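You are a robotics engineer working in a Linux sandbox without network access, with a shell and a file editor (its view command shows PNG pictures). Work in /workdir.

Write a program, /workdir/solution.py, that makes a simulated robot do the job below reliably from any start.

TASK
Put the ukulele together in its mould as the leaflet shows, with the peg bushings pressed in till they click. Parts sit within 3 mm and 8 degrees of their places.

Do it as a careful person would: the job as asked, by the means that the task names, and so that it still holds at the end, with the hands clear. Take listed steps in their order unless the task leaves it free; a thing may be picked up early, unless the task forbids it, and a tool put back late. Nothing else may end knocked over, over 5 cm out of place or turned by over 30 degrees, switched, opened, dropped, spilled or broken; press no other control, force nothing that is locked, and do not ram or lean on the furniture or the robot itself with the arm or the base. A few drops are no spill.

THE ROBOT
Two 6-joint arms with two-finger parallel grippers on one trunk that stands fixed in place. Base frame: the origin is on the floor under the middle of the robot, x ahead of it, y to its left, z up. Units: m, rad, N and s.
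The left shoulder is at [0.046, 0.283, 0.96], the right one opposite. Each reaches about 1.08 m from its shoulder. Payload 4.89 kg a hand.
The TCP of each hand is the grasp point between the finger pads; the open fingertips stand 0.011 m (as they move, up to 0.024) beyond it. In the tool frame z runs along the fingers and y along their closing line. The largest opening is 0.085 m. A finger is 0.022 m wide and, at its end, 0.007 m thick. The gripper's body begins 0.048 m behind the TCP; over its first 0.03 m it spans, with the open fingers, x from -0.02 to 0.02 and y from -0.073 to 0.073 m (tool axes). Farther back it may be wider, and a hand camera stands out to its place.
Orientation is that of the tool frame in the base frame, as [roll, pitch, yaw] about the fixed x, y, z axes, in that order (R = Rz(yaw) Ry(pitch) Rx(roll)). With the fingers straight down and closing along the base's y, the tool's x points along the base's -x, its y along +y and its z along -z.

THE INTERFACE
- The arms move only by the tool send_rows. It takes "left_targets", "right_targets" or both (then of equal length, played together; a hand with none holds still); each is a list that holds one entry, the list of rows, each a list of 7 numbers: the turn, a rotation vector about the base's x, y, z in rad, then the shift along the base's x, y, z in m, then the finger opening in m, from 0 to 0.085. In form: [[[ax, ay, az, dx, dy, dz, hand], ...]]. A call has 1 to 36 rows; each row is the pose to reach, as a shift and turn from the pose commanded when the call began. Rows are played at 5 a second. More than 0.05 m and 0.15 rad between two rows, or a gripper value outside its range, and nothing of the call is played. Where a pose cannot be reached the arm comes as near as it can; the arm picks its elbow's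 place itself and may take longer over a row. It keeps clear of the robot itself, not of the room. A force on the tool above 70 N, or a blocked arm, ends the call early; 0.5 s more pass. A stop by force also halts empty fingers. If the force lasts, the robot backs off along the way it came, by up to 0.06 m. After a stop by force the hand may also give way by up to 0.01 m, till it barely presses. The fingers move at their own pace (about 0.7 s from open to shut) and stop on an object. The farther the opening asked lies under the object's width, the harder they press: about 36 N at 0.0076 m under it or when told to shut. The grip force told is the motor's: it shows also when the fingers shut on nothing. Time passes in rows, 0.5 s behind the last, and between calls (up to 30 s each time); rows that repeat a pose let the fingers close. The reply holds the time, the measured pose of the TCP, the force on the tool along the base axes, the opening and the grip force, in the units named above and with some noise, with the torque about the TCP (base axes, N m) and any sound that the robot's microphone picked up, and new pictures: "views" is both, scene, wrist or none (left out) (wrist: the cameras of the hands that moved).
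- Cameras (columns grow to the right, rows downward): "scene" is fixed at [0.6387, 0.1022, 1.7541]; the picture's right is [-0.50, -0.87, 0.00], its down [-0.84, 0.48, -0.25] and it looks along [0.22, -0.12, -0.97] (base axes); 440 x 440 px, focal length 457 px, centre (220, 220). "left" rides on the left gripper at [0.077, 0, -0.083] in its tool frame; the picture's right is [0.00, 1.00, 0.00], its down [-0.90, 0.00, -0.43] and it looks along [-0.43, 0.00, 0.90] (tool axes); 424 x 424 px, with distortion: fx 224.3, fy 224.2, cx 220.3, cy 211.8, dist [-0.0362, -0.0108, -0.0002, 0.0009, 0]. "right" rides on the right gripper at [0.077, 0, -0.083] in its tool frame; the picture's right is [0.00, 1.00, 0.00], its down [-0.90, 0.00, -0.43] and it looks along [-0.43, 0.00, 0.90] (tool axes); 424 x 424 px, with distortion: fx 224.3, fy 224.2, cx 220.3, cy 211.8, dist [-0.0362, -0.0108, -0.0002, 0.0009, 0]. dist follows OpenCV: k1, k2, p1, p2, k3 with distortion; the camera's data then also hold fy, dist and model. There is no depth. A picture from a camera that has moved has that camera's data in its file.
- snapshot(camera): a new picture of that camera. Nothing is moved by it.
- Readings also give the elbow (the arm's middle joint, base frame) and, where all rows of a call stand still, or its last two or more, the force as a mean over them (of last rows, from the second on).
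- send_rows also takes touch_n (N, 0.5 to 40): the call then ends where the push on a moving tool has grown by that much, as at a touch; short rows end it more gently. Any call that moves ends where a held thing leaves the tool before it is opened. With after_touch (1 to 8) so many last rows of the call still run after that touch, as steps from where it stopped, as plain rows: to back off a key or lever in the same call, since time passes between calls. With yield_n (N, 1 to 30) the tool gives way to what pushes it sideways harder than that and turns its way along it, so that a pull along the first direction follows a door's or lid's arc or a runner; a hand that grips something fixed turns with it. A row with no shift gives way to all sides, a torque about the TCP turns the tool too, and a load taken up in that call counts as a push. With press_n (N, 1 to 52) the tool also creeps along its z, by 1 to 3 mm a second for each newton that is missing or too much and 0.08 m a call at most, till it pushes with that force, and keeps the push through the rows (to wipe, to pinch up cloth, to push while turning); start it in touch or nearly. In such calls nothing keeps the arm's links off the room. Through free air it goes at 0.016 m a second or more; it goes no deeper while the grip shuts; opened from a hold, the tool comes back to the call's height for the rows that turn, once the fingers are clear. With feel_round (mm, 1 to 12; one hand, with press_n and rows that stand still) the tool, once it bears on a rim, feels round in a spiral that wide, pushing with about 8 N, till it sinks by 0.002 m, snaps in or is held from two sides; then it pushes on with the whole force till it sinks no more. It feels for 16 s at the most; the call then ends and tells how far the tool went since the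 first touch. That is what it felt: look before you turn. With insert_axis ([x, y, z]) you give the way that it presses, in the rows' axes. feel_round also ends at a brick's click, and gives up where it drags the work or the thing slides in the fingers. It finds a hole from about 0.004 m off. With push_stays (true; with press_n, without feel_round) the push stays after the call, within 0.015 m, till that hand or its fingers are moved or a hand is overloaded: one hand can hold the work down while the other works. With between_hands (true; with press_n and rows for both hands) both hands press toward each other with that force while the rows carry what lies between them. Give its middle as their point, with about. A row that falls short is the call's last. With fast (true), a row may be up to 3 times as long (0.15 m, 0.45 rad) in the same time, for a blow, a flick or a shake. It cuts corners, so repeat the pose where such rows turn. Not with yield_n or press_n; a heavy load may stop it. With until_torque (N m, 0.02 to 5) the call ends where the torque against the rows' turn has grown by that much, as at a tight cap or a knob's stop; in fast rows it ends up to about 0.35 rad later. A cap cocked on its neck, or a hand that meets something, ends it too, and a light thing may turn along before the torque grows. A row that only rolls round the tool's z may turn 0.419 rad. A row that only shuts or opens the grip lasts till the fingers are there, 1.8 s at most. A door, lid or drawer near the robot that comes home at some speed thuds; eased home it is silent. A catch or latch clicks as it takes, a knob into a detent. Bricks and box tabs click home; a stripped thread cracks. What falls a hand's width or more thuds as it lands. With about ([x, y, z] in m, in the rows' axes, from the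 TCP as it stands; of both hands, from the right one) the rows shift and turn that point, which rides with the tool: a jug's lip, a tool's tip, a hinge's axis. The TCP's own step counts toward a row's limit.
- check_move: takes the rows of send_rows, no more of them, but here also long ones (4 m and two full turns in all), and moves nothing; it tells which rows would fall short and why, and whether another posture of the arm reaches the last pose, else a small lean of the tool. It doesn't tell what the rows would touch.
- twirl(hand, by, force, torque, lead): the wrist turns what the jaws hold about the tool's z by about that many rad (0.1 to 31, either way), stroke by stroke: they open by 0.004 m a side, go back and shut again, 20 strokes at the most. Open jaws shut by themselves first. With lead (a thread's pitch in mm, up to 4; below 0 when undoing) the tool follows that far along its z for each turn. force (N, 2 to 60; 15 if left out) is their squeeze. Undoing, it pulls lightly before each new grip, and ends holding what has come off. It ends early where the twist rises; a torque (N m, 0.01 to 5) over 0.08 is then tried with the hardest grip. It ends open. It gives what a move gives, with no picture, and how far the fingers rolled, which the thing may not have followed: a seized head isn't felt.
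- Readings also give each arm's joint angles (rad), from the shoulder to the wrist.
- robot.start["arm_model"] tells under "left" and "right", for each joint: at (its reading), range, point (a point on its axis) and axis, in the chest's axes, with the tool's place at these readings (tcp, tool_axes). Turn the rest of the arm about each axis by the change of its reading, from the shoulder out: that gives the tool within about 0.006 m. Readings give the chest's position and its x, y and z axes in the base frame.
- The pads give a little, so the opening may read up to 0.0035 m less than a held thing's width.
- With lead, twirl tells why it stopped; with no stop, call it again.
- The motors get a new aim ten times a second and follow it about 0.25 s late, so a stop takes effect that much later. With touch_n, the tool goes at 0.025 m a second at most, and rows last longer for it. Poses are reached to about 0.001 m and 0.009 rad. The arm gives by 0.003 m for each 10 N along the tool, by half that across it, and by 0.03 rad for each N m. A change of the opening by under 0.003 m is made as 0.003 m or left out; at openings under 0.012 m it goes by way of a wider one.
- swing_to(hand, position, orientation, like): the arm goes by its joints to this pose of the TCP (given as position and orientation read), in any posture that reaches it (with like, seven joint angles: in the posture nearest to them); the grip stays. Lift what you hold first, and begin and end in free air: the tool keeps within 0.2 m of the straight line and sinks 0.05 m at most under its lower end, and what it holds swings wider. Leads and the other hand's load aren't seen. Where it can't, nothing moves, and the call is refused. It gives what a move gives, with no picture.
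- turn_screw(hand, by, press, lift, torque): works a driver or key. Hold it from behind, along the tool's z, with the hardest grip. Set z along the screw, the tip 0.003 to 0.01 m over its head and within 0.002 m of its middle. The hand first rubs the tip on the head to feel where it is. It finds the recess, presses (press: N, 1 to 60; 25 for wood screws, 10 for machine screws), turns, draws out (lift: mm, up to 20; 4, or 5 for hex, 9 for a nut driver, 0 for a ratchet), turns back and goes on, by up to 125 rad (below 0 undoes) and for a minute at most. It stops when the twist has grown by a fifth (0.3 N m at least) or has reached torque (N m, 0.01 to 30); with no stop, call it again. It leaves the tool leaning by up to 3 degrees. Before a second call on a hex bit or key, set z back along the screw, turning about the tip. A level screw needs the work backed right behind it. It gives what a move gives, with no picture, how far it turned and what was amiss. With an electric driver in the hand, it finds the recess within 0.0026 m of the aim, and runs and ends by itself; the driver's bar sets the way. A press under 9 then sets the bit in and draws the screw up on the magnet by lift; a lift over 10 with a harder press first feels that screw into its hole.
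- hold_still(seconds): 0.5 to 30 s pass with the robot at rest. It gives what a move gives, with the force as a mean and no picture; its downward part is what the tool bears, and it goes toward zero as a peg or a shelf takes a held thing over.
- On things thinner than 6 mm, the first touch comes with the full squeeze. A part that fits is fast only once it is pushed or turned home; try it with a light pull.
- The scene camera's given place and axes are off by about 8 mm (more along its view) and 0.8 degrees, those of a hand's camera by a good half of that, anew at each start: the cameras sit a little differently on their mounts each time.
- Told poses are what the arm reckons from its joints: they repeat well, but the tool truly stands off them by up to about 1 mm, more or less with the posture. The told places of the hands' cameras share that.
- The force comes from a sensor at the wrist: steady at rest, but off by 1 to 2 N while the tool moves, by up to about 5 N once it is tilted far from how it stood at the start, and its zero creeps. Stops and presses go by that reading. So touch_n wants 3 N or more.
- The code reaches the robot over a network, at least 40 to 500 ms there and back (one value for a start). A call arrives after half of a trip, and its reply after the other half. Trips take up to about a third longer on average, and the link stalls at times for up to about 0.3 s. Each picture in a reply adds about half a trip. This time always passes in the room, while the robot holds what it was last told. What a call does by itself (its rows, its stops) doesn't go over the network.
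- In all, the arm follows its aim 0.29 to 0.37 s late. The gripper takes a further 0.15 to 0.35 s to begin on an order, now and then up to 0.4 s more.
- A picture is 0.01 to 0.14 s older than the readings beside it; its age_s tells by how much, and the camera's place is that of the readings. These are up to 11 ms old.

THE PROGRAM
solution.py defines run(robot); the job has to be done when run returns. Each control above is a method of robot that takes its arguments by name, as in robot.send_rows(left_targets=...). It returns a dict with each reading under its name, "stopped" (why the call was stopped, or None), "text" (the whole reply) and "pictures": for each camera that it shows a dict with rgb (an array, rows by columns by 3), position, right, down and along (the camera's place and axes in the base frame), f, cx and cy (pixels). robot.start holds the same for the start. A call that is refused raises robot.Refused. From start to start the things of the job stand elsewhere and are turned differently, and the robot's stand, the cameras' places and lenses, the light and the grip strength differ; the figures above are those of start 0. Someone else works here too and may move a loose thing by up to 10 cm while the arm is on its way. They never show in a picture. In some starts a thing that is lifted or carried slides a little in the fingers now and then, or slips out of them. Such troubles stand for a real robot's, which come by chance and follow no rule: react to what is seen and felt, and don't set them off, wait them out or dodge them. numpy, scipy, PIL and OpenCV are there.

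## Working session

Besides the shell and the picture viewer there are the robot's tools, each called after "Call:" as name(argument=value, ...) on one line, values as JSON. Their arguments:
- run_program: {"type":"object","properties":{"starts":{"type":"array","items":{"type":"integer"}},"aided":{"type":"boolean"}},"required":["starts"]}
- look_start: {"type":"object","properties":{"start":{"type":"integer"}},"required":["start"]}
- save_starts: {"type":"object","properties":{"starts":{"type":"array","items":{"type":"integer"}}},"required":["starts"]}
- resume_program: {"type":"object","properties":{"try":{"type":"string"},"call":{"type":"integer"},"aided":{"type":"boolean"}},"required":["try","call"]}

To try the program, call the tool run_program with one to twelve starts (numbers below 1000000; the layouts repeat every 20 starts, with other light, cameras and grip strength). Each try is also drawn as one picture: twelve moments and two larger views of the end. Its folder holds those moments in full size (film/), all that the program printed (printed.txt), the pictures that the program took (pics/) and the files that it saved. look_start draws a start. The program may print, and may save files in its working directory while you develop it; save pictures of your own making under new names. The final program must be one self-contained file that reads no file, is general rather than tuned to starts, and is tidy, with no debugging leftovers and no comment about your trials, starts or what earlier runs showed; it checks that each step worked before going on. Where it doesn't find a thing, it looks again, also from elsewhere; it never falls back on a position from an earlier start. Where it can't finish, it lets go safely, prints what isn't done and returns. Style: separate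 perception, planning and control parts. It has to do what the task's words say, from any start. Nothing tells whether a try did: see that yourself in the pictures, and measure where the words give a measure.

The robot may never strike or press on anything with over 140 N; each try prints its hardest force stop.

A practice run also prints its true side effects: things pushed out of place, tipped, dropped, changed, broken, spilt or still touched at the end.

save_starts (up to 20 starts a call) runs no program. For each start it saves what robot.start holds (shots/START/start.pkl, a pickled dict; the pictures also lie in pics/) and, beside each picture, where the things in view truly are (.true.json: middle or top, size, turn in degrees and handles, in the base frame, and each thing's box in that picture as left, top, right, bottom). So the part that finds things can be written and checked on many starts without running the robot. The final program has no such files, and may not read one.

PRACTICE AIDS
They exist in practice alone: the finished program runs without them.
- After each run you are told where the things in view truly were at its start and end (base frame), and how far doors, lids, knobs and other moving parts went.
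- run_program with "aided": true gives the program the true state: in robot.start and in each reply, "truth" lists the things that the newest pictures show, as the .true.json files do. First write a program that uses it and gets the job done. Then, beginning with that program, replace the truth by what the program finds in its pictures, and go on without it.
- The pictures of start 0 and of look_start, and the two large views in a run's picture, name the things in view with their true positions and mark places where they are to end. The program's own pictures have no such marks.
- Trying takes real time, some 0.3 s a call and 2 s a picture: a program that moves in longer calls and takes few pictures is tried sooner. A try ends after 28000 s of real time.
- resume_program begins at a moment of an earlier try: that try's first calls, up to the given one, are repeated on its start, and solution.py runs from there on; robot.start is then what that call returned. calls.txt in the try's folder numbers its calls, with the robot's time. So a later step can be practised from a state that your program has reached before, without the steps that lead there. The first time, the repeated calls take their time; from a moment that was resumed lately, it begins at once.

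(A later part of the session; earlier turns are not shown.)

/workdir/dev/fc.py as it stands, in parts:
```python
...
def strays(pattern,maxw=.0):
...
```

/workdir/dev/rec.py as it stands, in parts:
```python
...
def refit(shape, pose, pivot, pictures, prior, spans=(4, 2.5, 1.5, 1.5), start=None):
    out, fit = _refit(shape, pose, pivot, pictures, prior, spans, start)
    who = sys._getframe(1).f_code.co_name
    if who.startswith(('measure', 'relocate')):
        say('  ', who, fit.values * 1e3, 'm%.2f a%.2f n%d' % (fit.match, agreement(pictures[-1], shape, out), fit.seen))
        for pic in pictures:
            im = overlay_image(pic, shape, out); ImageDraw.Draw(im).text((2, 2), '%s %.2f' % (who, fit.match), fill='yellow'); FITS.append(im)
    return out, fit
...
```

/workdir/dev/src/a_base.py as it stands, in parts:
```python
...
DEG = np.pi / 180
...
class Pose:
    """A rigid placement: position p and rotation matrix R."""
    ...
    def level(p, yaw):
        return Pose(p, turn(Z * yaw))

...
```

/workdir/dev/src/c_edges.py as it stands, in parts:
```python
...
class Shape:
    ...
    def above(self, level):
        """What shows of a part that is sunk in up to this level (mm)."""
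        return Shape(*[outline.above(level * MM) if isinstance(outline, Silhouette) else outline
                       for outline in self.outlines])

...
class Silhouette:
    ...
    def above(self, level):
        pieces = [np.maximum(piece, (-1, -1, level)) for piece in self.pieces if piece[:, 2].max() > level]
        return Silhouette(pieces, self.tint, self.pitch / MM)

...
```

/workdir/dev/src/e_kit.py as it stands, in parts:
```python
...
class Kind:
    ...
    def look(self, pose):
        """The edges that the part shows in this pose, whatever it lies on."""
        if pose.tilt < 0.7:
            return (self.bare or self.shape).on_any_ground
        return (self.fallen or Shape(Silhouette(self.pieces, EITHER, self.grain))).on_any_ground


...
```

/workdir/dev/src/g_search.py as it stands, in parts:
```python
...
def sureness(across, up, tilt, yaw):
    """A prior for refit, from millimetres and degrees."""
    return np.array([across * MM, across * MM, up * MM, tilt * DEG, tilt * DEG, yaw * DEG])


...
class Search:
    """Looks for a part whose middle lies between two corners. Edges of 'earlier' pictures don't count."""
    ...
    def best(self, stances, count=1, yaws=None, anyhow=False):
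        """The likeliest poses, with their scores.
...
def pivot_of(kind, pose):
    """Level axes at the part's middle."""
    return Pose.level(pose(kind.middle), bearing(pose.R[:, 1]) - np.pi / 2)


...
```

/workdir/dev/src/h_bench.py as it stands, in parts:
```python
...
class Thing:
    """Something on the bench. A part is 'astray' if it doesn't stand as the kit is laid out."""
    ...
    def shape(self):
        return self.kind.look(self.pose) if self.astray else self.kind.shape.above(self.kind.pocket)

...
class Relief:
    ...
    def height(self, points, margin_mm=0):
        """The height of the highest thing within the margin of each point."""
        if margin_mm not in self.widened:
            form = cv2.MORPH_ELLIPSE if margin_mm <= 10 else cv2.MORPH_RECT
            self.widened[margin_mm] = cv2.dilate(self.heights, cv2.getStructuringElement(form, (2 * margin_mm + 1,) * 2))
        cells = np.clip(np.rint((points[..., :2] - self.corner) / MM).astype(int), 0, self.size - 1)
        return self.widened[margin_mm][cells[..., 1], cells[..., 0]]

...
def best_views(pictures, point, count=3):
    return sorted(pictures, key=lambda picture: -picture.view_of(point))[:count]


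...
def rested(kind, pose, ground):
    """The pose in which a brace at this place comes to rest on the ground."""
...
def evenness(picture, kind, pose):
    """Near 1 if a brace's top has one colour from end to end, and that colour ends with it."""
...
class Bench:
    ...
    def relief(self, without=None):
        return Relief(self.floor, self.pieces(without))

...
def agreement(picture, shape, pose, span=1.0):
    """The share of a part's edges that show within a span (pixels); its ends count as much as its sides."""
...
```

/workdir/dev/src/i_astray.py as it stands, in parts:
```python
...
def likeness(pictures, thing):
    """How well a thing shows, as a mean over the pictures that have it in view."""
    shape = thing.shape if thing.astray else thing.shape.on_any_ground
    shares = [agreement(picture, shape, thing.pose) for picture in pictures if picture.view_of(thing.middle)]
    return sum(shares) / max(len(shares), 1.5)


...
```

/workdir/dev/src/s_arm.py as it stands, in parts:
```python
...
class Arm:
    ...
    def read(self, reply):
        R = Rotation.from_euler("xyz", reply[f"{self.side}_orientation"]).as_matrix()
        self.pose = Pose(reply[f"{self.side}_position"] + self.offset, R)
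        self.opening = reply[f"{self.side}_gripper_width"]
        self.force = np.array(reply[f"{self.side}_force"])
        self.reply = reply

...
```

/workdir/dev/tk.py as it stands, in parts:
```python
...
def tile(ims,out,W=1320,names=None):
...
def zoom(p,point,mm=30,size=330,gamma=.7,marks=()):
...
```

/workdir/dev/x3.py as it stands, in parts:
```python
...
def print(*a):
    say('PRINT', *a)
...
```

```bash
cd /workdir/dev; sed -n 215,235p src/e_kit.py; cat src/c_edges.py | sed -n 1,178p; cat > d4.py <<'E'
exec(open('/workdir/dev/fc.py').read().split("if __name__")[0])
ims=[]
for n,kind,P,b,album,c,yaw,tilt in strays('041_start144'):
    print(n,kind.name,c,yaw,len(P))
    if abs(c[0]-.999)<.002:
        pose=Pose.level(np.r_[c[:2],b.floor],yaw*DEG)
        for p in P:
            ims.append(zoom(p,c,70,430))
        for p in P:
            ims.append(zoom(p,c,70,430,marks=[(kind.shape,pose)])); print(agreement(p,kind.shape,pose),agreement(p,kind.look(pose),pose),evenness(p,kind,pose), p.camera.p)
tile(ims,'a')
E
python d4.py
```

```text
    pinches = [Pinch((0, y, z), closing, across, depth, cost=abs(y) / 20, steady=abs(y) < 25)
               for y in places for z, closing, across, depth in ((8, X, width, 5), (height / 2, Z, height, 2.6))]
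    shape = Shape(nearest_face, Silhouette([body], WARMER, 5))
    slices = [block(0, y, width, length / 8, 0, height) for y in (np.arange(8) - 3.5) * length / 8]
    return Kind(name, shape, slices, pinches, rests=(8, 4, 0), turns=2, grain=2, slant=0.4, falls=(Y * np.pi / 2,),
                in_hand=Shape(Silhouette([body], EITHER, 0.9)), fallen=shape)


def draw_peg():
    pieces = [block(0, 0, 16, 6.4, 0, 14.8), turned((13.1, 15.2), (13.1, 26.2)), turned((5, 26.2), (5, 49.7))]
    gleam = [block(0, 0, 14.3, 5.5, 0, 13.8), turned((11.4, 14.4), (11.4, 25.7)), turned((2.8, 25.7), (2.8, 50))]
    shape = Shape(Silhouette(pieces[1:], EITHER), ring(0, 0, 13.1, 26.2, WARMER), ring(0, 0, 3, 49.7, LIGHTER, count=8))
    in_hand = Shape(arc_toward_eye(ring(0, 0, 13, 26.2, EITHER, count=32), -0.75),
                    Silhouette([turned((4.9, 26.2), (4.9, 48.2), (3.6, 48.8))], EITHER, 0.9))
    return Kind("tuning peg", shape, pieces, [Pinch((0, 0, 20), None, 13.1, 7)], rests=(5,), pocket=9, turns=2,
                grain=1.2, falls=(X * np.pi / 2, Y * np.pi / 2), in_hand=in_hand,
                bare=Shape(Silhouette(pieces, EITHER), *shape.outlines[1:]), fallen=Shape(Silhouette(gleam, EITHER)),
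                side_pinches=[Pinch((0, 0, 42), X, 5), Pinch((0, 0, 42), Y, 5)])


def draw_bushing():


# ======================================================================================
# Drawings of the gripper and the kit
# ======================================================================================

@dataclass
class Edges:
    """Sample points on the outlines that a part shows, in the part's own frame."""
    point: np.ndarray
    tangent: np.ndarray
    outward: np.ndarray
    tint: np.ndarray

    @staticmethod
    def join(parts):
        return Edges(*(np.concatenate([getattr(e, name) for e in parts])
                       for name in ("point", "tangent", "outward", "tint")))

    def only(self, chosen):
        return Edges(self.point[chosen], self.tangent[chosen], self.outward[chosen],
                     self.tint[chosen])


# How the inside of an outline differs from its outside, as weights on log red, green, blue.
LIGHTER = np.array([0.35, 0.45, 0.2])
DARKER = -LIGHTER
REDDER = np.array([1.0, -1.0, 0.0])
WARMER = np.array([0.7, 0.0, -0.7])
PALER = 0.6 * (LIGHTER + WARMER)
EITHER = np.zeros(3)


class Outline:
    """A level line through corners (mm), with the inside on its left.

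    With a depth it is the top of a wall. Where that wall faces the camera, 'facing' says
    whether its "top" edge, its "foot" or "none" of them is to be matched.
    """

    def __init__(self, corners, z, tint, closed=True, depth=0.0, facing="top", pitch=2.0,
                 margin=0.8):
        corners = np.asarray(corners, float)
        ends = np.roll(corners, -1, 0)
        points, tangents = [], []
        for a, b in list(zip(corners, ends))[:None if closed else -1]:
            length = np.linalg.norm(b - a)
            count = max(1, round((length - 2 * margin) / pitch))
            at = margin + (np.arange(count) + 0.5) / count * (length - 2 * margin)
            points.append(a + np.outer(at / length, b - a))
            tangents.append(np.tile(unit(b - a), (count, 1)))
        points, tangents = np.concatenate(points), np.concatenate(tangents)
        tangents = np.c_[tangents, np.zeros(len(points))]
        self.edges = Edges(np.c_[points, np.full(len(points), z)] * MM, tangents,
                           np.cross(tangents, Z), np.tile(tint, (len(points), 1)))
        self.depth, self.facing = depth * MM, facing

    def __call__(self, eye):
        e = self.edges
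        if self.facing == "top":
            return e
        faces = np.sum((eye - e.point) * e.outward, 1) > 0
        if self.facing == "none":
            return e.only(~faces)
        return Edges(e.point - np.outer(faces, Z * self.depth), e.tangent, e.outward, e.tint)


def ring(x, y, diameter, z, tint, count=14, **wall):
    angles = np.arange(count) * 2 * np.pi / count
    radius = diameter / 2 / np.cos(np.pi / count)
    corners = np.c_[x + radius * np.cos(angles), y + radius * np.sin(angles)]
    return Outline(corners, z, tint, pitch=99, margin=0, **wall)


def arc_toward_eye(outline, least):
    """The part of a ring whose normals make at least this cosine with the way to the eye."""
    def arc(eye):
        edges = outline(eye)
        return edges.only(edges.outward @ unit(eye * (1, 1, 0)) > least)
    return arc


def box(x, y, length, width, z, tint, **wall):
    corners = np.array([(-1, -1), (1, -1), (1, 1), (-1, 1)]) * (length / 2, width / 2) + (x, y)
    return Outline(corners, z, tint, **wall)


def both_sides(corners, z, tint, **wall):
    """An open line on the side of negative y, and its mirror image."""
    corners = np.asarray(corners, float)
    return [Outline(c, z, tint, closed=False, **wall) for c in (corners, corners[::-1] * (1, -1))]


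def curve(knots, inset=0.0, count=90):
    """A smooth line through the knots, moved to its left by inset."""
    knots = np.asarray(knots, float)
    marks = np.r_[0, np.cumsum(np.linalg.norm(np.diff(knots, axis=0), axis=1))]
    spline, at = CubicSpline(marks, knots), np.linspace(0, marks[-1], count)
    return spline(at) + inset * unit(spline(at, 1))[:, ::-1] * (-1, 1)


class Shape:
    """The outlines by which a part is recognised."""

    def __init__(self, *outlines):
        self.outlines = outlines

    def __call__(self, eye):
        return Edges.join([outline(eye) for outline in self.outlines])

    def above(self, level):
        """What shows of a part that is sunk in up to this level (mm)."""
        return Shape(*[outline.above(level * MM) if isinstance(outline, Silhouette) else outline
                       for outline in self.outlines])

    def on_any_ground(self, eye):
        """The same edges, whichever side of them is the lighter."""
        edges = self(eye)
        return Edges(edges.point, edges.tangent, edges.outward, 0 * edges.tint)


def line(a, b, outward, tint, count=8):
    """A straight edge from a to b (mm) that is always in view."""
    points = np.linspace(a, b, count) * MM
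    edges = Edges(points, *(np.tile(v, (count, 1)) for v in (unit(np.subtract(b, a)), outward, tint)))
    return lambda eye: edges


def prism(corners, low, high):
    """The corner points of an upright convex piece."""
    return np.array([(x, y, z) for z in (low, high) for x, y in corners]) * MM


def block(x, y, length, width, low, high):
    return prism(np.array([(-1, -1), (1, -1), (1, 1), (-1, 1)]) * (length / 2, width / 2) + (x, y), low, high)


def turned(*profile, x=0.0, y=0.0):
    """The points of a convex piece with round sections, each given as (diameter, z)."""
    angles = np.arange(24) * np.pi / 12
    return np.array([(x + d / 2 * np.cos(a), y + d / 2 * np.sin(a), z) for d, z in profile for a in angles]) * MM


class Silhouette:
    """The outer outline of convex pieces, as seen from any side."""

    def __init__(self, pieces, tint, pitch=1.2):
        self.pieces, self.tint, self.pitch = pieces, tint, pitch * MM

    def above(self, level):
        pieces = [np.maximum(piece, (-1, -1, level)) for piece in self.pieces if piece[:, 2].max() > level]
        return Silhouette(pieces, self.tint, self.pitch / MM)

    def __call__(self, eye):
        sight = np.concatenate(self.pieces).mean(0) - eye
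        ahead = unit(sight)
        across = np.linalg.svd(ahead[None])[2][1:]
        across[1] = np.cross(ahead, across[0])

        def flat(points):
            return np.float32((sight @ ahead) / MM * (points - eye) @ across.T / ((points - eye) @ ahead)[:, None])

        rims = [piece[cv2.convexHull(flat(piece), returnPoints=False)[:, 0]] for piece in self.pieces]
        found = []
        for rim in rims:
            steps = np.roll(rim, -1, 0) - rim
            seen = np.linalg.norm(np.cross(steps, ahead), axis=1) + 1e-9
            marks = np.r_[0, np.cumsum(seen)]
            at = np.arange(self.pitch / 2, marks[-1], self.pitch)
            side = np.searchsorted(marks, at) - 1
            points = rim[side] + steps[side] * ((at - marks[side]) / seen[side])[:, None]
            edges = Edges(points, unit(steps[side]), unit(np.cross(steps[side], points - eye)),
                          np.tile(self.tint, (len(at), 1)))
            others = [flat(other) for other in rims if other is not rim]
            found.append(edges.only(np.array([
                all(cv2.pointPolygonTest(other, tuple(map(float, p)), True) < -0.45 for other in others)
                for p in flat(points)], bool)))
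        return Edges.join(found)
144:33 short brace [1.01 0.14 0.75] -4.0 3
144:49 short brace [1.   0.15 0.75] -4.0 3
144:65 short brace [1.   0.2  0.75] 0.0 3
0.38888888888888895 0.5972222222222223 0.4506296296296297 [1.04 0.24 0.93]
0.4064935064935067 0.5350649350649352 0.7290000000000001 [0.98 0.26 0.93]
0.6486486486486486 0.6621621621621622 1.0 [0.96 0.19 0.96]
```

View /workdir/v/a.png

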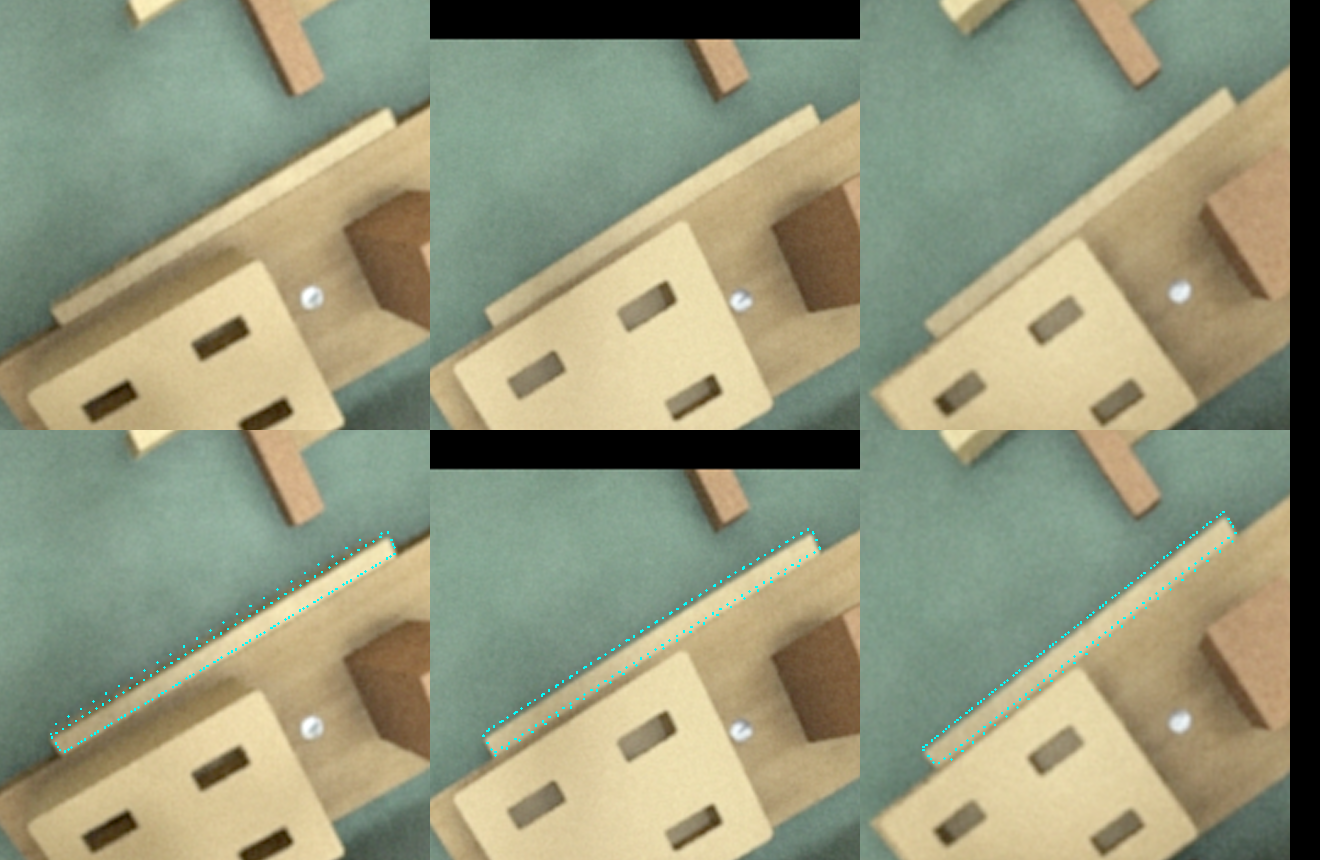

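```bash
cd /workdir/dev; cat > d4.py <<'E'
exec(open('/workdir/dev/fc.py').read().split("if __name__")[0])
ims=[]
for n,kind,P,b,album,c,yaw,tilt in strays('041_start144'):
    if abs(c[0]-.999)<.002:
        pickle.dump((c,),open('/tmp/x.pkl','wb'))
        bench=b; pictures=P; low,high=c-.11,c+.11
        prior, stances, ground = sureness(3, 0.3, kind.slant, 5), bench.stances(kind), bench.relief()
        print([round(ground.height(np.array([x,.2,0]))*1e3) for x in np.arange(.990,1.0,.001)], b.floor)
        for earlier in (album,()):
          starts = Search(pictures, kind, low, high, earlier).best(stances, 6)
          middle = starts[0][1](kind.middle)
          near = Search(pictures, kind, middle - 0.015, middle + 0.015)
          starts += [near.best([stance])[0] for stance in stances]
          for score,pose in starts:
            s=f'{score:.2f} {pose(kind.middle)*1e3} {np.degrees(pose.yaw):.1f} {np.degrees(pose.tilt):.0f}'
            views = best_views(pictures, pose(kind.middle))
            for spans in [(5, 3), (3, 2, 1.5)]:
                pose = rested(kind, pose, ground)
                pose, fit = refit(kind.shape.above(kind.pocket), pose, pivot_of(kind, pose), views, prior, spans)
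            print(s,'->',pose(kind.middle)*1e3,f'{np.degrees(pose.yaw):.1f} m{fit.match:.2f} even',[round(evenness(v,kind,pose),2) for v in views],round(likeness(views,Thing(kind,pose)),2),round(likeness(best_views(album,c),Thing(kind,pose)),2))
          print()
        pose=Pose.level(np.r_[c[:2],b.floor],0)
        pose, fit = refit(kind.shape.above(kind.pocket), pose, pivot_of(kind, pose), views, prior, spans)
        print(pose(kind.middle)*1e3,f'{np.degrees(pose.yaw):.1f} m{fit.match:.2f} even',[round(evenness(v,kind,pose),2) for v in views],round(likeness(views,Thing(kind,pose)),2),round(likeness(best_views(album,c),Thing(kind,pose)),2))
E
python d4.py; cat src/f_picture.py
```

```text
[776, 751, 751, 751, 751, 751, 739, 739, 739, 739, 739] 0.739286451725235
0.89 [999.   201.   749.14] 0.0 0 -> [997.79 199.58 744.82] -0.1 m0.73 even [np.float64(0.39), np.float64(0.73), np.float64(1.0)] 0.94 0.35
0.55 [999.   187.   745.14] 0.0 0 -> [997.79 189.24 744.78] -0.0 m0.63 even [np.float64(0.51), np.float64(0.49), np.float64(0.44)] 0.47 0.35
0.54 [1055.    161.    749.14] 94.6 0 -> [1054.22  160.42  763.69] 95.2 m0.09 even [np.float64(0.08), np.float64(0.04), 0.3] 0.37 0.19
0.52 [999.   213.   745.14] 0.0 0 -> [997.79 208.52 744.75] -0.0 m0.64 even [np.float64(0.24), np.float64(0.49), np.float64(0.49)] 0.49 0.41
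0.50 [1055.    185.    745.14] 81.4 0 -> [1053.57  184.48  763.54] 79.0 m0.03 even [np.float64(0.16), np.float64(0.17), np.float64(0.33)] 0.27 0.36
0.50 [999.   175.   745.14] 0.0 0 -> [997.78 176.5  744.78] -0.0 m0.57 even [np.float64(0.31), np.float64(0.45), np.float64(0.51)] 0.43 0.39
0.51 [998.   200.   753.14] 0.0 0 -> [997.79 199.58 744.82] -0.1 m0.73 even [np.float64(0.39), np.float64(0.73), np.float64(1.0)] 0.94 0.35
0.59 [998.   200.   749.14] 0.0 0 -> [997.79 199.58 744.82] -0.1 m0.73 even [np.float64(0.39), np.float64(0.73), np.float64(1.0)] 0.94 0.35
0.63 [998.   200.   745.14] 178.7 0 -> [996.38 199.43 753.5 ] 178.7 m0.41 even [np.float64(0.6), np.float64(0.81), np.float64(0.9)] 0.54 0.18
0.47 [998.   198.   742.79] -1.1 90 -> [994.18 199.52 754.78] -83.1 m0.30 even [np.float64(0.11), np.float64(0.65), np.float64(0.9)] 0.31 0.15
0.48 [998.   200.   750.79] -1.1 90 -> [994.18 199.51 754.78] -79.1 m0.30 even [np.float64(0.11), np.float64(0.65), np.float64(0.9)] 0.32 0.16

0.62 [999.   199.   745.14] 178.7 0 -> [997.78 199.56 744.84] 180.0 m0.73 even [np.float64(0.39), np.float64(0.73), np.float64(1.0)] 0.94 0.39
0.58 [1065.    135.    745.14] 0.0 0 -> [1062.84  136.31  764.31] 0.1 m0.38 even [np.float64(0.6), np.float64(0.47), 0.3] 0.52 0.45
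0.48 [1049.    135.    750.79] -16.8 90 -> [1047.95  135.18  757.44] 73.3 m0.11 even [np.float64(0.09), np.float64(0.12), 0.3] 0.29 0.18
0.40 [979.   231.   750.79] 170.3 90 -> [981.89 230.98 779.88] -104.5 m0.08 even [np.float64(0.45), np.float64(0.3), np.float64(0.25)] 0.23 0.18
0.39 [987.   109.   753.14] 94.6 0 -> [987.24 110.8  757.14] 95.5 m0.03 even [np.float64(0.18), np.float64(0.0), 0.3] 0.12 0.26
0.39 [953.   231.   750.79] -176.6 90 -> [951.66 231.49 779.85] 92.9 m0.07 even [np.float64(0.22), np.float64(0.3), np.float64(0.15)] 0.17 0.15
0.51 [998.   200.   753.14] 0.0 0 -> [997.79 199.58 744.82] -0.1 m0.73 even [np.float64(0.39), np.float64(0.73), np.float64(1.0)] 0.94 0.35
0.59 [998.   200.   749.14] 0.0 0 -> [997.79 199.58 744.82] -0.1 m0.73 even [np.float64(0.39), np.float64(0.73), np.float64(1.0)] 0.94 0.35
0.63 [998.   200.   745.14] 178.7 0 -> [996.38 199.43 753.5 ] 178.7 m0.41 even [np.float64(0.6), np.float64(0.81), np.float64(0.9)] 0.54 0.18
0.47 [998.   198.   742.79] -1.1 90 -> [994.18 199.52 754.78] -83.1 m0.30 even [np.float64(0.11), np.float64(0.65), np.float64(0.9)] 0.31 0.15
0.48 [998.   200.   750.79] -1.1 90 -> [994.18 199.51 754.78] -79.1 m0.30 even [np.float64(0.11), np.float64(0.65), np.float64(0.9)] 0.32 0.16

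[997.79 199.58 744.82] -0.1 m0.73 even [np.float64(0.39), np.float64(0.73), np.float64(1.0)] 0.93 0.35


# ======================================================================================
# Perception
# ======================================================================================

EDGE_NOISE = 0.5


def told_pose(data):
    axes = np.transpose([data["right"], data["down"], data["along"]])
    return Pose(data["position"], Rotation.from_matrix(axes).as_matrix())


class Picture:
    """A picture with its lens and the pose of its camera (x right, y down, z ahead)."""

    def __init__(self, data, camera, tool=None, opening=None):
        self.camera, self.tool, self.opening = camera, tool, opening
        self.rgb = np.asarray(data["rgb"], np.float32)
        self.log = np.log(cv2.GaussianBlur(self.rgb, (0, 0), 0.6) + 12)
        self.focal = np.array([data["f"], data.get("fy", data["f"])])
        self.centre = np.array([data["cx"], data["cy"]]) - 0.5
        self.distortion = np.array(data.get("dist", np.zeros(5)), float)
        self.clear = np.ones(self.rgb.shape[:2], np.uint8)

    def pixels(self, points):
        """Where points, given in the camera's frame, show in the picture."""
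        depth = np.maximum(points[..., 2], 5 * MM)
        x, y = points[..., 0] / depth, points[..., 1] / depth
        k1, k2, p1, p2, k3 = self.distortion
        r = np.minimum(x * x + y * y, 3.0)
        gain = 1 + r * (k1 + r * (k2 + r * k3))
        bent = np.stack([x * gain + 2 * p1 * x * y + p2 * (r + 2 * x * x),
                         y * gain + p1 * (r + 2 * y * y) + 2 * p2 * x * y], -1)
        return bent * self.focal + self.centre

    def aim(self, mount):
        """Places the camera of a hand's picture on its mount, and hides the hand."""
        self.camera = self.tool @ mount
        self.clear[:] = 1
        self.hide(self.tool, hand_pieces(self.opening))

    def twin(self, uncovered=False):
        """A copy in which other things can be hidden."""
        other = copy(self)
        other.clear = self.clear | uncovered
        return other

    def project(self, points):
        return self.pixels(self.camera.inv(points))

    def hide(self, pose, pieces, margin=2):
        """Notes that these pieces cover what lies behind them."""
        placed = self.camera.inv @ pose
        for piece in pieces:
            points = placed(piece)
            points = points[points[:, 2] > 0.01]
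            if len(points) > 2:
                outline = cv2.convexHull(np.int32(np.rint(self.pixels(points))))
                cv2.fillConvexPoly(self.clear, outline, 0)
                cv2.polylines(self.clear, [outline], True, 0, 2 * margin + 1)

    def sample(self, image, pixels, how=cv2.INTER_LINEAR):
        grid = np.asarray(pixels, np.float32).reshape(len(pixels), -1, 2)
        values = cv2.remap(image, grid, None, how)
        return values.reshape(pixels.shape[:-1] + image.shape[2:])

    def shows(self, pixels):
        size = np.array(self.clear.shape[::-1])
        inside = np.all((pixels > 4) & (pixels < size - 5), -1)
        return inside & (self.sample(self.clear, pixels, cv2.INTER_NEAREST) > 0)

    def view_of(self, point):
        """How well a point shows: 0 if not at all, more from near and from above."""
        sight = self.camera.p - point
        return float(self.shows(self.project(point[None]))[0] * unit(sight)[2] ** 2 / np.linalg.norm(sight))

    def normals(self, edges, placed):
        """The pixels of the edges of a part (placed in the camera's frame) and their normals."""
        at = self.pixels(placed(edges.point))
        along = self.pixels(placed(edges.point + edges.tangent * 0.2 * MM)) - at
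        out = self.pixels(placed(edges.point + edges.outward * 0.2 * MM)) - at
        normal = unit(along[:, ::-1] * (1, -1))
        return at, normal * np.where(np.sum(normal * out, 1) < 0, -1, 1)[:, None]

    def find_edges(self, at, normal, tint, span):
        """Looks along each normal for a step of the right tint.

        Returns how far out each step lies, in pixels, and a weight that is 0 where none is.
        """
        offsets = np.arange(-span - 1.5, span + 1.6, 0.5)
        line = at[:, None] + offsets[None, :, None] * normal[:, None]
        side = normal[:, None, ::-1] * (0.7, -0.7)
        colour = sum(self.sample(self.rgb, line + k * side, cv2.INTER_CUBIC) for k in (-1, 0, 1)) / 3
        log = np.log(np.maximum(colour, 0) + 12)
        change = log[:, :-4] - log[:, 4:]
        right_way = np.einsum("nkc,nc->nk", change, tint)
        right_way += ~tint.any(1)[:, None] * np.abs(change).mean(2)
        slope = np.linalg.norm(colour[:, :-4] + colour[:, 1:-3] - colour[:, 3:-1] - colour[:, 4:], axis=2)
        offsets = offsets[2:-2]
        peak = (slope[:, 1:-1] >= slope[:, :-2]) & (slope[:, 1:-1] > slope[:, 2:])
        merit = np.sqrt(np.maximum(right_way[:, 1:-1], 0)) * peak
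        merit *= np.exp(-0.5 * (offsets[1:-1] / (0.8 * span)) ** 2)
        best = np.argmax(merit, 1) + 1
        rows = np.arange(len(at))
        low, mid, high = (slope[rows, best + k] for k in (-1, 0, 1))
        between = 0.25 * (low - high) / np.minimum(low - 2 * mid + high, -1e-6)
        weight = np.clip((right_way[rows, best] - 0.04) / 0.12, 0, 1) * peak[rows, best - 1]
        return offsets[best] + np.clip(between, -0.25, 0.25), weight


@dataclass
class Fit:
    """What a fit found: its values, the share of edges matched and how sure the values are."""
    values: np.ndarray
    match: float
    seen: int
    spread: np.ndarray


def fit_edges(views, prior, spans=(5, 3, 2, 1.5, 1.5), start=None):
    """Finds the values that lay model edges on the edges in pictures.

    Each view is (picture, shape, place), where place(values) is the pose of the shape in
    that camera's frame. The values are expected near 0, give or take 'prior'.
    """
    prior = np.asarray(prior, float)
    values = np.zeros(len(prior)) if start is None else np.array(start, float)
    free = np.flatnonzero(prior > 0)
    spread = prior.copy()
    for span in spans:
        slopes, offsets, weights = [np.zeros((0, len(free)))], [np.zeros(0)], [np.zeros(0)]
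        for picture, shape, place in views:
            placed = place(values)
            edges = shape(placed.inv.p)
            edges = edges.only(picture.shows(picture.pixels(placed(edges.point))))
            if not len(edges.point):
                continue
            at, normal = picture.normals(edges, placed)
            offset, weight = picture.find_edges(at, normal, edges.tint, span)
            steps = np.eye(len(prior))[free] * 1e-5
            moved = [picture.pixels(place(values + step)(edges.point)) - at for step in steps]
            slopes.append(np.einsum("pnk,nk->np", np.reshape(moved, (-1, len(at), 2)), normal) / 1e-5)
            offsets.append(offset)
            weights.append(weight)
        slope, offset, weight = map(np.concatenate, (slopes, offsets, weights))
        step = np.zeros(len(free))
        for softness in (1.0, 0.5, 0.3, 0.25, 0.25):
            miss = offset - slope @ step
            trust = weight / (1 + (miss / (softness * span)) ** 2) ** 2 / EDGE_NOISE ** 2
            normal_matrix = slope.T @ (slope * trust[:, None]) + np.diag(prior[free] ** -2)
            step = np.linalg.solve(normal_matrix,
                                   slope.T @ (trust * offset) - values[free] / prior[free] ** 2)
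        values[free] += step
        spread[free] = np.sqrt(np.diag(np.linalg.inv(normal_matrix)))
    matched = (np.abs(offset - slope @ step) < 0.8) & (weight > 0.2)
    return Fit(values, float(matched.sum() / max(len(matched), 1)), len(matched), spread)
```

```bash
cd /workdir; for d in runs/041_start* runs/040_start* runs/039_start*; do echo "== $d"; grep -E "STEP [012] |shove|ferry|found" $d/trace.txt | awk '/STEP 2/{exit} {print}' | grep -E "shove|ferry" | sed -E 's/up\[/u[/; s/ +/ /g' | cut -c1-130 | head -8; done 2>/dev/null | head -120
```

```text
== runs/041_start141
 shove short brace [1022.3 163.3 753.7] yaw-189.1 u[-0. 0.13 0.99] lean29 az8 [ 19.71 113.28 0.08] call 27
 shove short brace [1022.2 163.8 753.3] yaw-190.4 u[-0.01 0.12 0.99] lean28 az8 [ 22.01 112.79 0.05] call 43
 shove short brace [1022.4 165.8 752.8] yaw-192.1 u[-0.01 0.12 0.99] lean28 az8 [ 24.55 108.71 0.05] call 59
 shove short brace [1022.3 167.1 753. ] yaw-193.4 u[-0. 0.12 0.99] lean27 az8 [ 26.65 108.12 0.03] call 75
 shove short brace [1022.4 167.6 752.6] yaw-194.3 u[-0. 0.11 0.99] lean27 az8 [ 27.01 103.79 0.03] call 91
 shove short brace [1015.1 170.4 743.5] yaw-11.0 u[-1. -0. 0.] lean23 az0 [ 7.99 39.27 -0.02] call 107
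 shove short brace [1017.4 201. 743.1] yaw-11.7 u[-1. -0. -0.] lean19 az-15 [15.08 70.38 -0.08] call 123
 shove short brace [1030.7 253. 743.2] yaw-12.1 u[-1. 0. -0.] lean21 az8 [ 6.9 32.27 0. ] call 139
== runs/041_start143
 shove short brace [1011.2 139.7 745.3] yaw1.5 u[ 0. -0.01 1. ] lean29 az0 [ 1.2 114.96 -0.08] call 27
 ferry short brace [1009. 251. 745.1] yaw1.6 u[-0. -0. 1.] lean41 az-80 roll7 call 42
 ferry long brace [1062. 134.6 752.8] yaw3.9 u[ 0.01 -0.01 1. ] lean31 az-48 roll21 call 141
== runs/041_start144
 shove short brace [1008.7 115.6 744.8] yaw-182.6 u[0. 0. 1.] lean34 az8 [ 10.21 120.05 0.32] call 27
 shove short brace [1005.1 136.6 744.5] yaw-184.1 u[-0. 0. 1.] lean29 az8 [ 12.4 119.72 -0.03] call 43
 shove short brace [1002.2 153.9 744.6] yaw-184.0 u[0.01 0. 1. ] lean22 az-15 [ 10.62 118.1 -0.43] call 59
 shove short brace [994.4 199.3 751.4] yaw0.0 u[-0.8 0. -0.6] lean17 az-30 [ 1.5 71.12 -0.43] call 123
 shove short brace [994.4 199. 750.9] yaw-0.0 u[-0.8 0. -0.6] lean15 az-30 [ 1.16 75.35 -0.36] call 187
 shove short brace [994.4 199.3 751. ] yaw0.1 u[-0.8 -0.01 -0.6 ] lean17 az-30 [ 1.43 71.12 -0.43] call 417
== runs/041_start146
 shove short brace [1006.5 162.6 745.5] yaw-187.5 u[0. 0. 1.] lean21 az-15 [ 16.3 113.66 -0.29] call 27
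 shove short brace [998.9 177.5 745.4] yaw-1.2 u[-0.01 0. 1. ] lean21 az0 [ 1.34 31.99 -0.07] call 43
 shove short brace [998.4 203.7 745.1] yaw-180.1 u[-0.01 0. 1. ] lean18 az-30 [ 1.48 70.21 -0.4 ] call 59
 ferry short brace [998.9 272.8 745.2] yaw-180.4 u[-0.01 0.01 1. ] lean10 az-58 roll5 call 74
 ferry long brace [1068.3 146.4 752.3] yaw0.9 u[ 0.01 -0. 1. ] lean29 az-34 roll25 call 180
== runs/041_start147
 shove short brace [1010. 161.6 745.9] yaw5.2 u[-0. 0. 1.] lean30 az8 [ -5.27 115.76 -0.16] call 27
 shove long brace [1073.2 121.6 751.6] yaw-188.7 u[0. 0.07 1. ] lean41 az-15 [-29.9 4.15 0.98] call 72
 shove long brace [1071.1 121.6 751.8] yaw-180.5 u[-1. 0. 0.01] lean44 az8 [-26.13 0.91 1.36] call 87
== runs/041_start148
 shove short brace [1019.1 176. 745.2] yaw-195.8 u[ 0. -0. 1.] lean24 az8 [27.71 96.26 -0.01] call 27
 shove short brace [1020.3 191.3 746. ] yaw-196.3 u[-0. 0. 1.] lean22 az8 [23.72 81.1 0. ] call 43
 shove short brace [1020.9 201.6 745.1] yaw-197.1 u[ 0. -0. 1.] lean19 az-15 [20.84 68.9 0.07] call 58
 shove short brace [1020. 206.6 745.1] yaw-199.1 u[-0. 0. 1.] lean18 az-15 [20.55 60.58 0.08] call 76
 ferry short brace [1038.8 249.3 745.1] yaw-199.3 u[-0.01 -0. 1. ] lean19 az-19 roll19 call 91
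 ferry long brace [1071.5 112.4 753. ] yaw8.8 u[ 0.01 -0.01 1. ] lean38 az-52 roll20 call 227
== runs/041_start151
 ferry short brace [1023. 144. 752.9] yaw-186.0 u[-0. -0.12 0.99] lean19 az-36 roll17 call 26
 shove long brace [1081.5 133. 746.1] yaw-0.9 u[ 0.01 -0. 1. ] lean47 az8 [-25.48 1.08 1.74] call 75
 shove long brace [1089.4 135.7 743.8] yaw16.5 u[-1. -0. 0.01] lean40 az8 [-27.2 -8.6 0.85] call 91
 ferry long brace [1092.1 137.5 743.3] yaw-154.4 u[-1. 0. -0.01] lean41 az-55 roll8 call 106
 ferry long brace [997.4 311.1 742.7] yaw23.4 u[-1. 0. -0.] lean0 az142 roll0 call 124
== runs/041_start152
 ferry short brace [1021.6 140.3 753. ] yaw-186.4 u[-0. -0.11 0.99] lean19 az-37 roll17 call 26
 ferry long brace [1079.7 166.8 745.6] yaw15.6 u[ 0. -0.01 1. ] lean42 az-59 roll13 call 253
== runs/041_start153
 ferry short brace [1018.2 142.3 751.6] yaw-187.8 u[-0.01 -0.12 0.99] lean19 az-39 roll16 call 26
 ferry long brace [1059.1 129.3 752.8] yaw-185.8 u[0. 0. 1.] lean28 az-23 roll27 call 131
== runs/041_start154
 shove short brace [1008.8 115.3 743.4] yaw-178.4 u[-1. 0. 0.] lean30 az-45 [-0. 80.15 0.1 ] call 26
 shove short brace [1009.4 180.7 743. ] yaw-178.7 u[-1. 0. 0.] lean26 az8 [ 0.49 27.65 0. ] call 41
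 shove short brace [1007.6 205.3 743. ] yaw2.5 u[-1. -0. 0.] lean19 az-30 [-1.45 67.05 -0.37] call 57
 shove short brace [1006.9 251. 743. ] yaw2.2 u[-1. 0. 0.] lean19 az-45 [-0.28 23.36 -0.16] call 72
 ferry short brace [1006.9 268.4 743.1] yaw2.2 u[-1. 0. -0.] lean24 az-77 roll5 call 86
 ferry long brace [1072.2 139.9 753.1] yaw-184.4 u[-0.01 0. 1. ] lean33 az-35 roll29 call 146
== runs/041_start158
 shove short brace [1028. 115.9 753.6] yaw-182.9 u[-0. 0. 1.] lean38 az0 [ 9.54 118.85 0.73] call 27
 ferry short brace [1027.4 140.9 752.3] yaw3.0 u[0.01 0.11 0.99] lean22 az-50 roll14 call 42
 ferry long brace [1069.7 107.9 752.6] yaw3.8 u[ 0. -0.01 1. ] lean34 az-43 roll25 call 272
== runs/041_start159
 shove short brace [1021.4 173.5 752.7] yaw-186.9 u[0. 0.11 0.99] lean28 az8 [ 14.66 106.01 0.03] call 27
 shove short brace [1021.7 181.1 752.1] yaw-188.6 u[-0. 0.1 1. ] lean27 az8 [16.39 97.61 0. ] call 43
 shove short brace [1013.8 186.2 743.7] yaw-9.8 u[-1. 0. -0.] lean22 az0 [ 4.58 24.64 -0.02] call 59
 shove short brace [1015.2 206.7 743.2] yaw-10.2 u[-1. -0. -0.] lean19 az-15 [12.47 66.81 -0.08] call 75
 shove short brace [1026.7 257.5 742.7] yaw-10.5 u[-1. 0. -0.] lean20 az8 [ 6. 32.45 0. ] call 92
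 shove short brace [1029.9 287.7 743.9] yaw-189.5 u[-1. 0. 0.] lean20 az-15 [-28.96 4.6 -0.45] call 107
 ferry short brace [1012.4 288.4 743.5] yaw-173.7 u[-1. -0. 0.] lean24 az-75 roll4 call 121
 shove long brace [1073.3 103.5 752.2] yaw-188.8 u[-0.01 0.08 1. ] lean43 az-15 [-29.5 4.15 1.16] call 170
== runs/040_start120
 shove short brace [1025.1 117.7 753.9] yaw0.9 u[ 0. -0.01 1. ] lean39 az0 [ 2.58 118.98 0.86] call 27
 ferry short brace [1022.3 141.8 752.3] yaw7.4 u[-0.19 0.11 0.98] lean27 az-66 roll9 call 42
 ferry long brace [1074.5 113.8 752.6] yaw4.5 u[ 0. -0. 1.] lean35 az-41 roll26 call 80
== runs/040_start123
 shove short brace [1011.6 140.9 745.1] yaw1.6 u[-0. -0. 1.] lean29 az0 [ 1.07 114.96 -0.08] call 27
 ferry short brace [1009. 252. 745.2] yaw1.9 u[0. 0. 1.] lean33 az-79 roll6 call 42
 ferry long brace [1062.1 135. 753. ] yaw4.0 u[0.01 0. 1. ] lean31 az-48 roll21 call 118
== runs/040_start131
 ferry short brace [1023.5 144.7 752.3] yaw-186.0 u[ 0. -0.11 0.99] lean18 az-12 roll18 call 26
 shove long brace [1080.7 133.9 744.5] yaw-0.7 u[-0. 0. 1.] lean47 az8 [-25.99 1.02 1.74] call 65
 ferry long brace [1088.6 138.2 745.2] yaw20.0 u[0.01 0. 1. ] lean42 az-55 roll13 call 80
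== runs/039_start120
 shove short brace [1025.2 118.3 753.1] yaw1.0 u[ 0. -0. 1.] lean39 az0 [ 2.5 119.48 0.86] call 27
 ferry short brace [1023.6 143.5 752.2] yaw1.3 u[0. 0.12 0.99] lean22 az-52 roll14 call 40
 shove short brace [1110. 171.3 743.3] yaw12.9 u[-1. 0. 0.] lean46 az-15 [-31.27 -9.33 1.5 ] call 70
 shove short brace [1091.2 167.2 742.5] yaw15.9 u[-1. -0. -0.] lean42 az8 [-25.38 -7.83 0.8 ] call 83
 shove short brace [1097.7 177.2 743.2] yaw47.7 u[-1. 0. -0.] lean35 az8 [-41.96 46.92 -0.41] call 97
 ferry short brace [1091. 184.2 742.4] yaw47.9 u[-1. -0.01 0. ] lean32 az-42 roll0 call 110
 shove long brace [1100.1 116.7 742.6] yaw23.1 u[-1. -0. -0.] lean44 az8 [-25.1 -11.81 0.95] call 165
 ferry long brace [1111.2 124.6 742.1] yaw38.7 u[-1. -0.01 -0. ] lean40 az-48 roll3 call 178
== runs/039_start121
 shove short brace [1020.8 163.2 752.2] yaw-189.1 u[-0.01 0.12 0.99] lean29 az8 [ 18.16 101.98 0.08] call 27
 shove short brace [1020.9 167.8 751.8] yaw-191.7 u[0. 0.12 0.99] lean27 az8 [20.98 97.09 0.03] call 41
 shove short brace [1015.6 173.6 742.4] yaw-11.2 u[-1. 0. -0.] lean23 az0 [ 7.26 34.83 -0.02] call 55
 shove short brace [1018.3 205.3 741.9] yaw-11.9 u[-1. 0. -0.] lean21 az-45 [11.56 54.79 0. ] call 68
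 shove short brace [1028.4 249.5 742.5] yaw-12.1 u[-1. 0. -0.] lean21 az8 [ 7.17 31.84 -0.03] call 82
 shove short brace [1035.4 275.2 741.9] yaw-194.4 u[-1. -0. 0.] lean20 az8 [ 8.19 31.97 0. ] call 96
 shove short brace [1035.4 288.5 742.7] yaw-197.1 u[-1. 0. 0.] lean19 az8 [10.15 32.97 0. ] call 110
 shove short brace [1035.1 298.7 742.4] yaw-200.0 u[-1. -0. 0.] lean17 az8 [11.06 31.43 0.06] call 124
== runs/039_start127
 shove short brace [1011.7 162.2 747.8] yaw5.2 u[-0. -0. 1.] lean29 az-45 [ -7. 100.17 -0.31] call 27
 ferry short brace [1002.6 260.4 746.9] yaw5.5 u[ 0. -0. 1.] lean32 az-83 roll1 call 41
 shove long brace [1075.1 122. 752.4] yaw-188.8 u[-0. 0.07 1. ] lean42 az-15 [-35.37 5.06 1.07] call 81
 shove long brace [1090.4 125.2 745.4] yaw-168.7 u[-1. 0. 0.01] lean46 az8 [-26.66 -5.56 1.57] call 95
 shove long brace [1095.9 128.3 745.5] yaw-155.9 u[-1. 0. 0.01] lean40 az8 [-28.84 -13.85 0.8 ] call 111
 shove long brace [1096.6 128.6 745.3] yaw-154.8 u[-1. 0. 0.01] lean40 az8 [-29. -14.69 0.8 ] call 125
 ferry long brace [1101.2 133. 745.3] yaw34.6 u[-1. -0. -0.01] lean40 az-53 roll2 call 138
== runs/039_start129
 shove short brace [1028.8 114. 752.6] yaw-180.1 u[-0. -0. 1.] lean41 az0 [ 4.83 121. 1.11] call 27
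 shove short brace [1026.6 142.3 753.2] yaw-181.3 u[ 0. -0.01 1. ] lean38 az8 [ 7.11 123.56 0.74] call 41
 ferry short brace [1023. 142.8 752.1] yaw2.1 u[0. 0.12 0.99] lean21 az-53 roll13 call 54
 ferry long brace [1073.9 118.4 752.4] yaw1.0 u[ 0. -0. 1.] lean32 az-31 roll28 call 88
== runs/039_start131
 ferry short brace [1023.6 144.4 752.5] yaw-186.1 u[ 0. -0.11 0.99] lean24 az-55 roll17 call 26
 shove long brace [1080.9 133.8 744.1] yaw-0.8 u[0. 0. 1.] lean47 az8 [-25.48 1.06 1.74] call 62
 shove long brace [1089.1 136.4 742.4] yaw16.1 u[-1. -0. -0.01] lean40 az8 [-28.23 -8.64 0.85] call 76
 ferry long brace [1095.8 141.4 742.1] yaw35.4 u[-1. -0.01 -0.01] lean40 az-55 roll0 call 89
 ferry long brace [996.6 312.2 742.7] yaw23.5 u[-1. 0.01 -0. ] lean0 az116 roll0 call 104
 ferry long brace [998.2 312.7 742.2] yaw24.2 u[-1. 0. 0.] lean0 az91 roll0 call 119
 ferry long brace [998.1 312.4 743.2] yaw24.0 u[-1. 0. -0.] lean0 az-160 roll0 call 134
```

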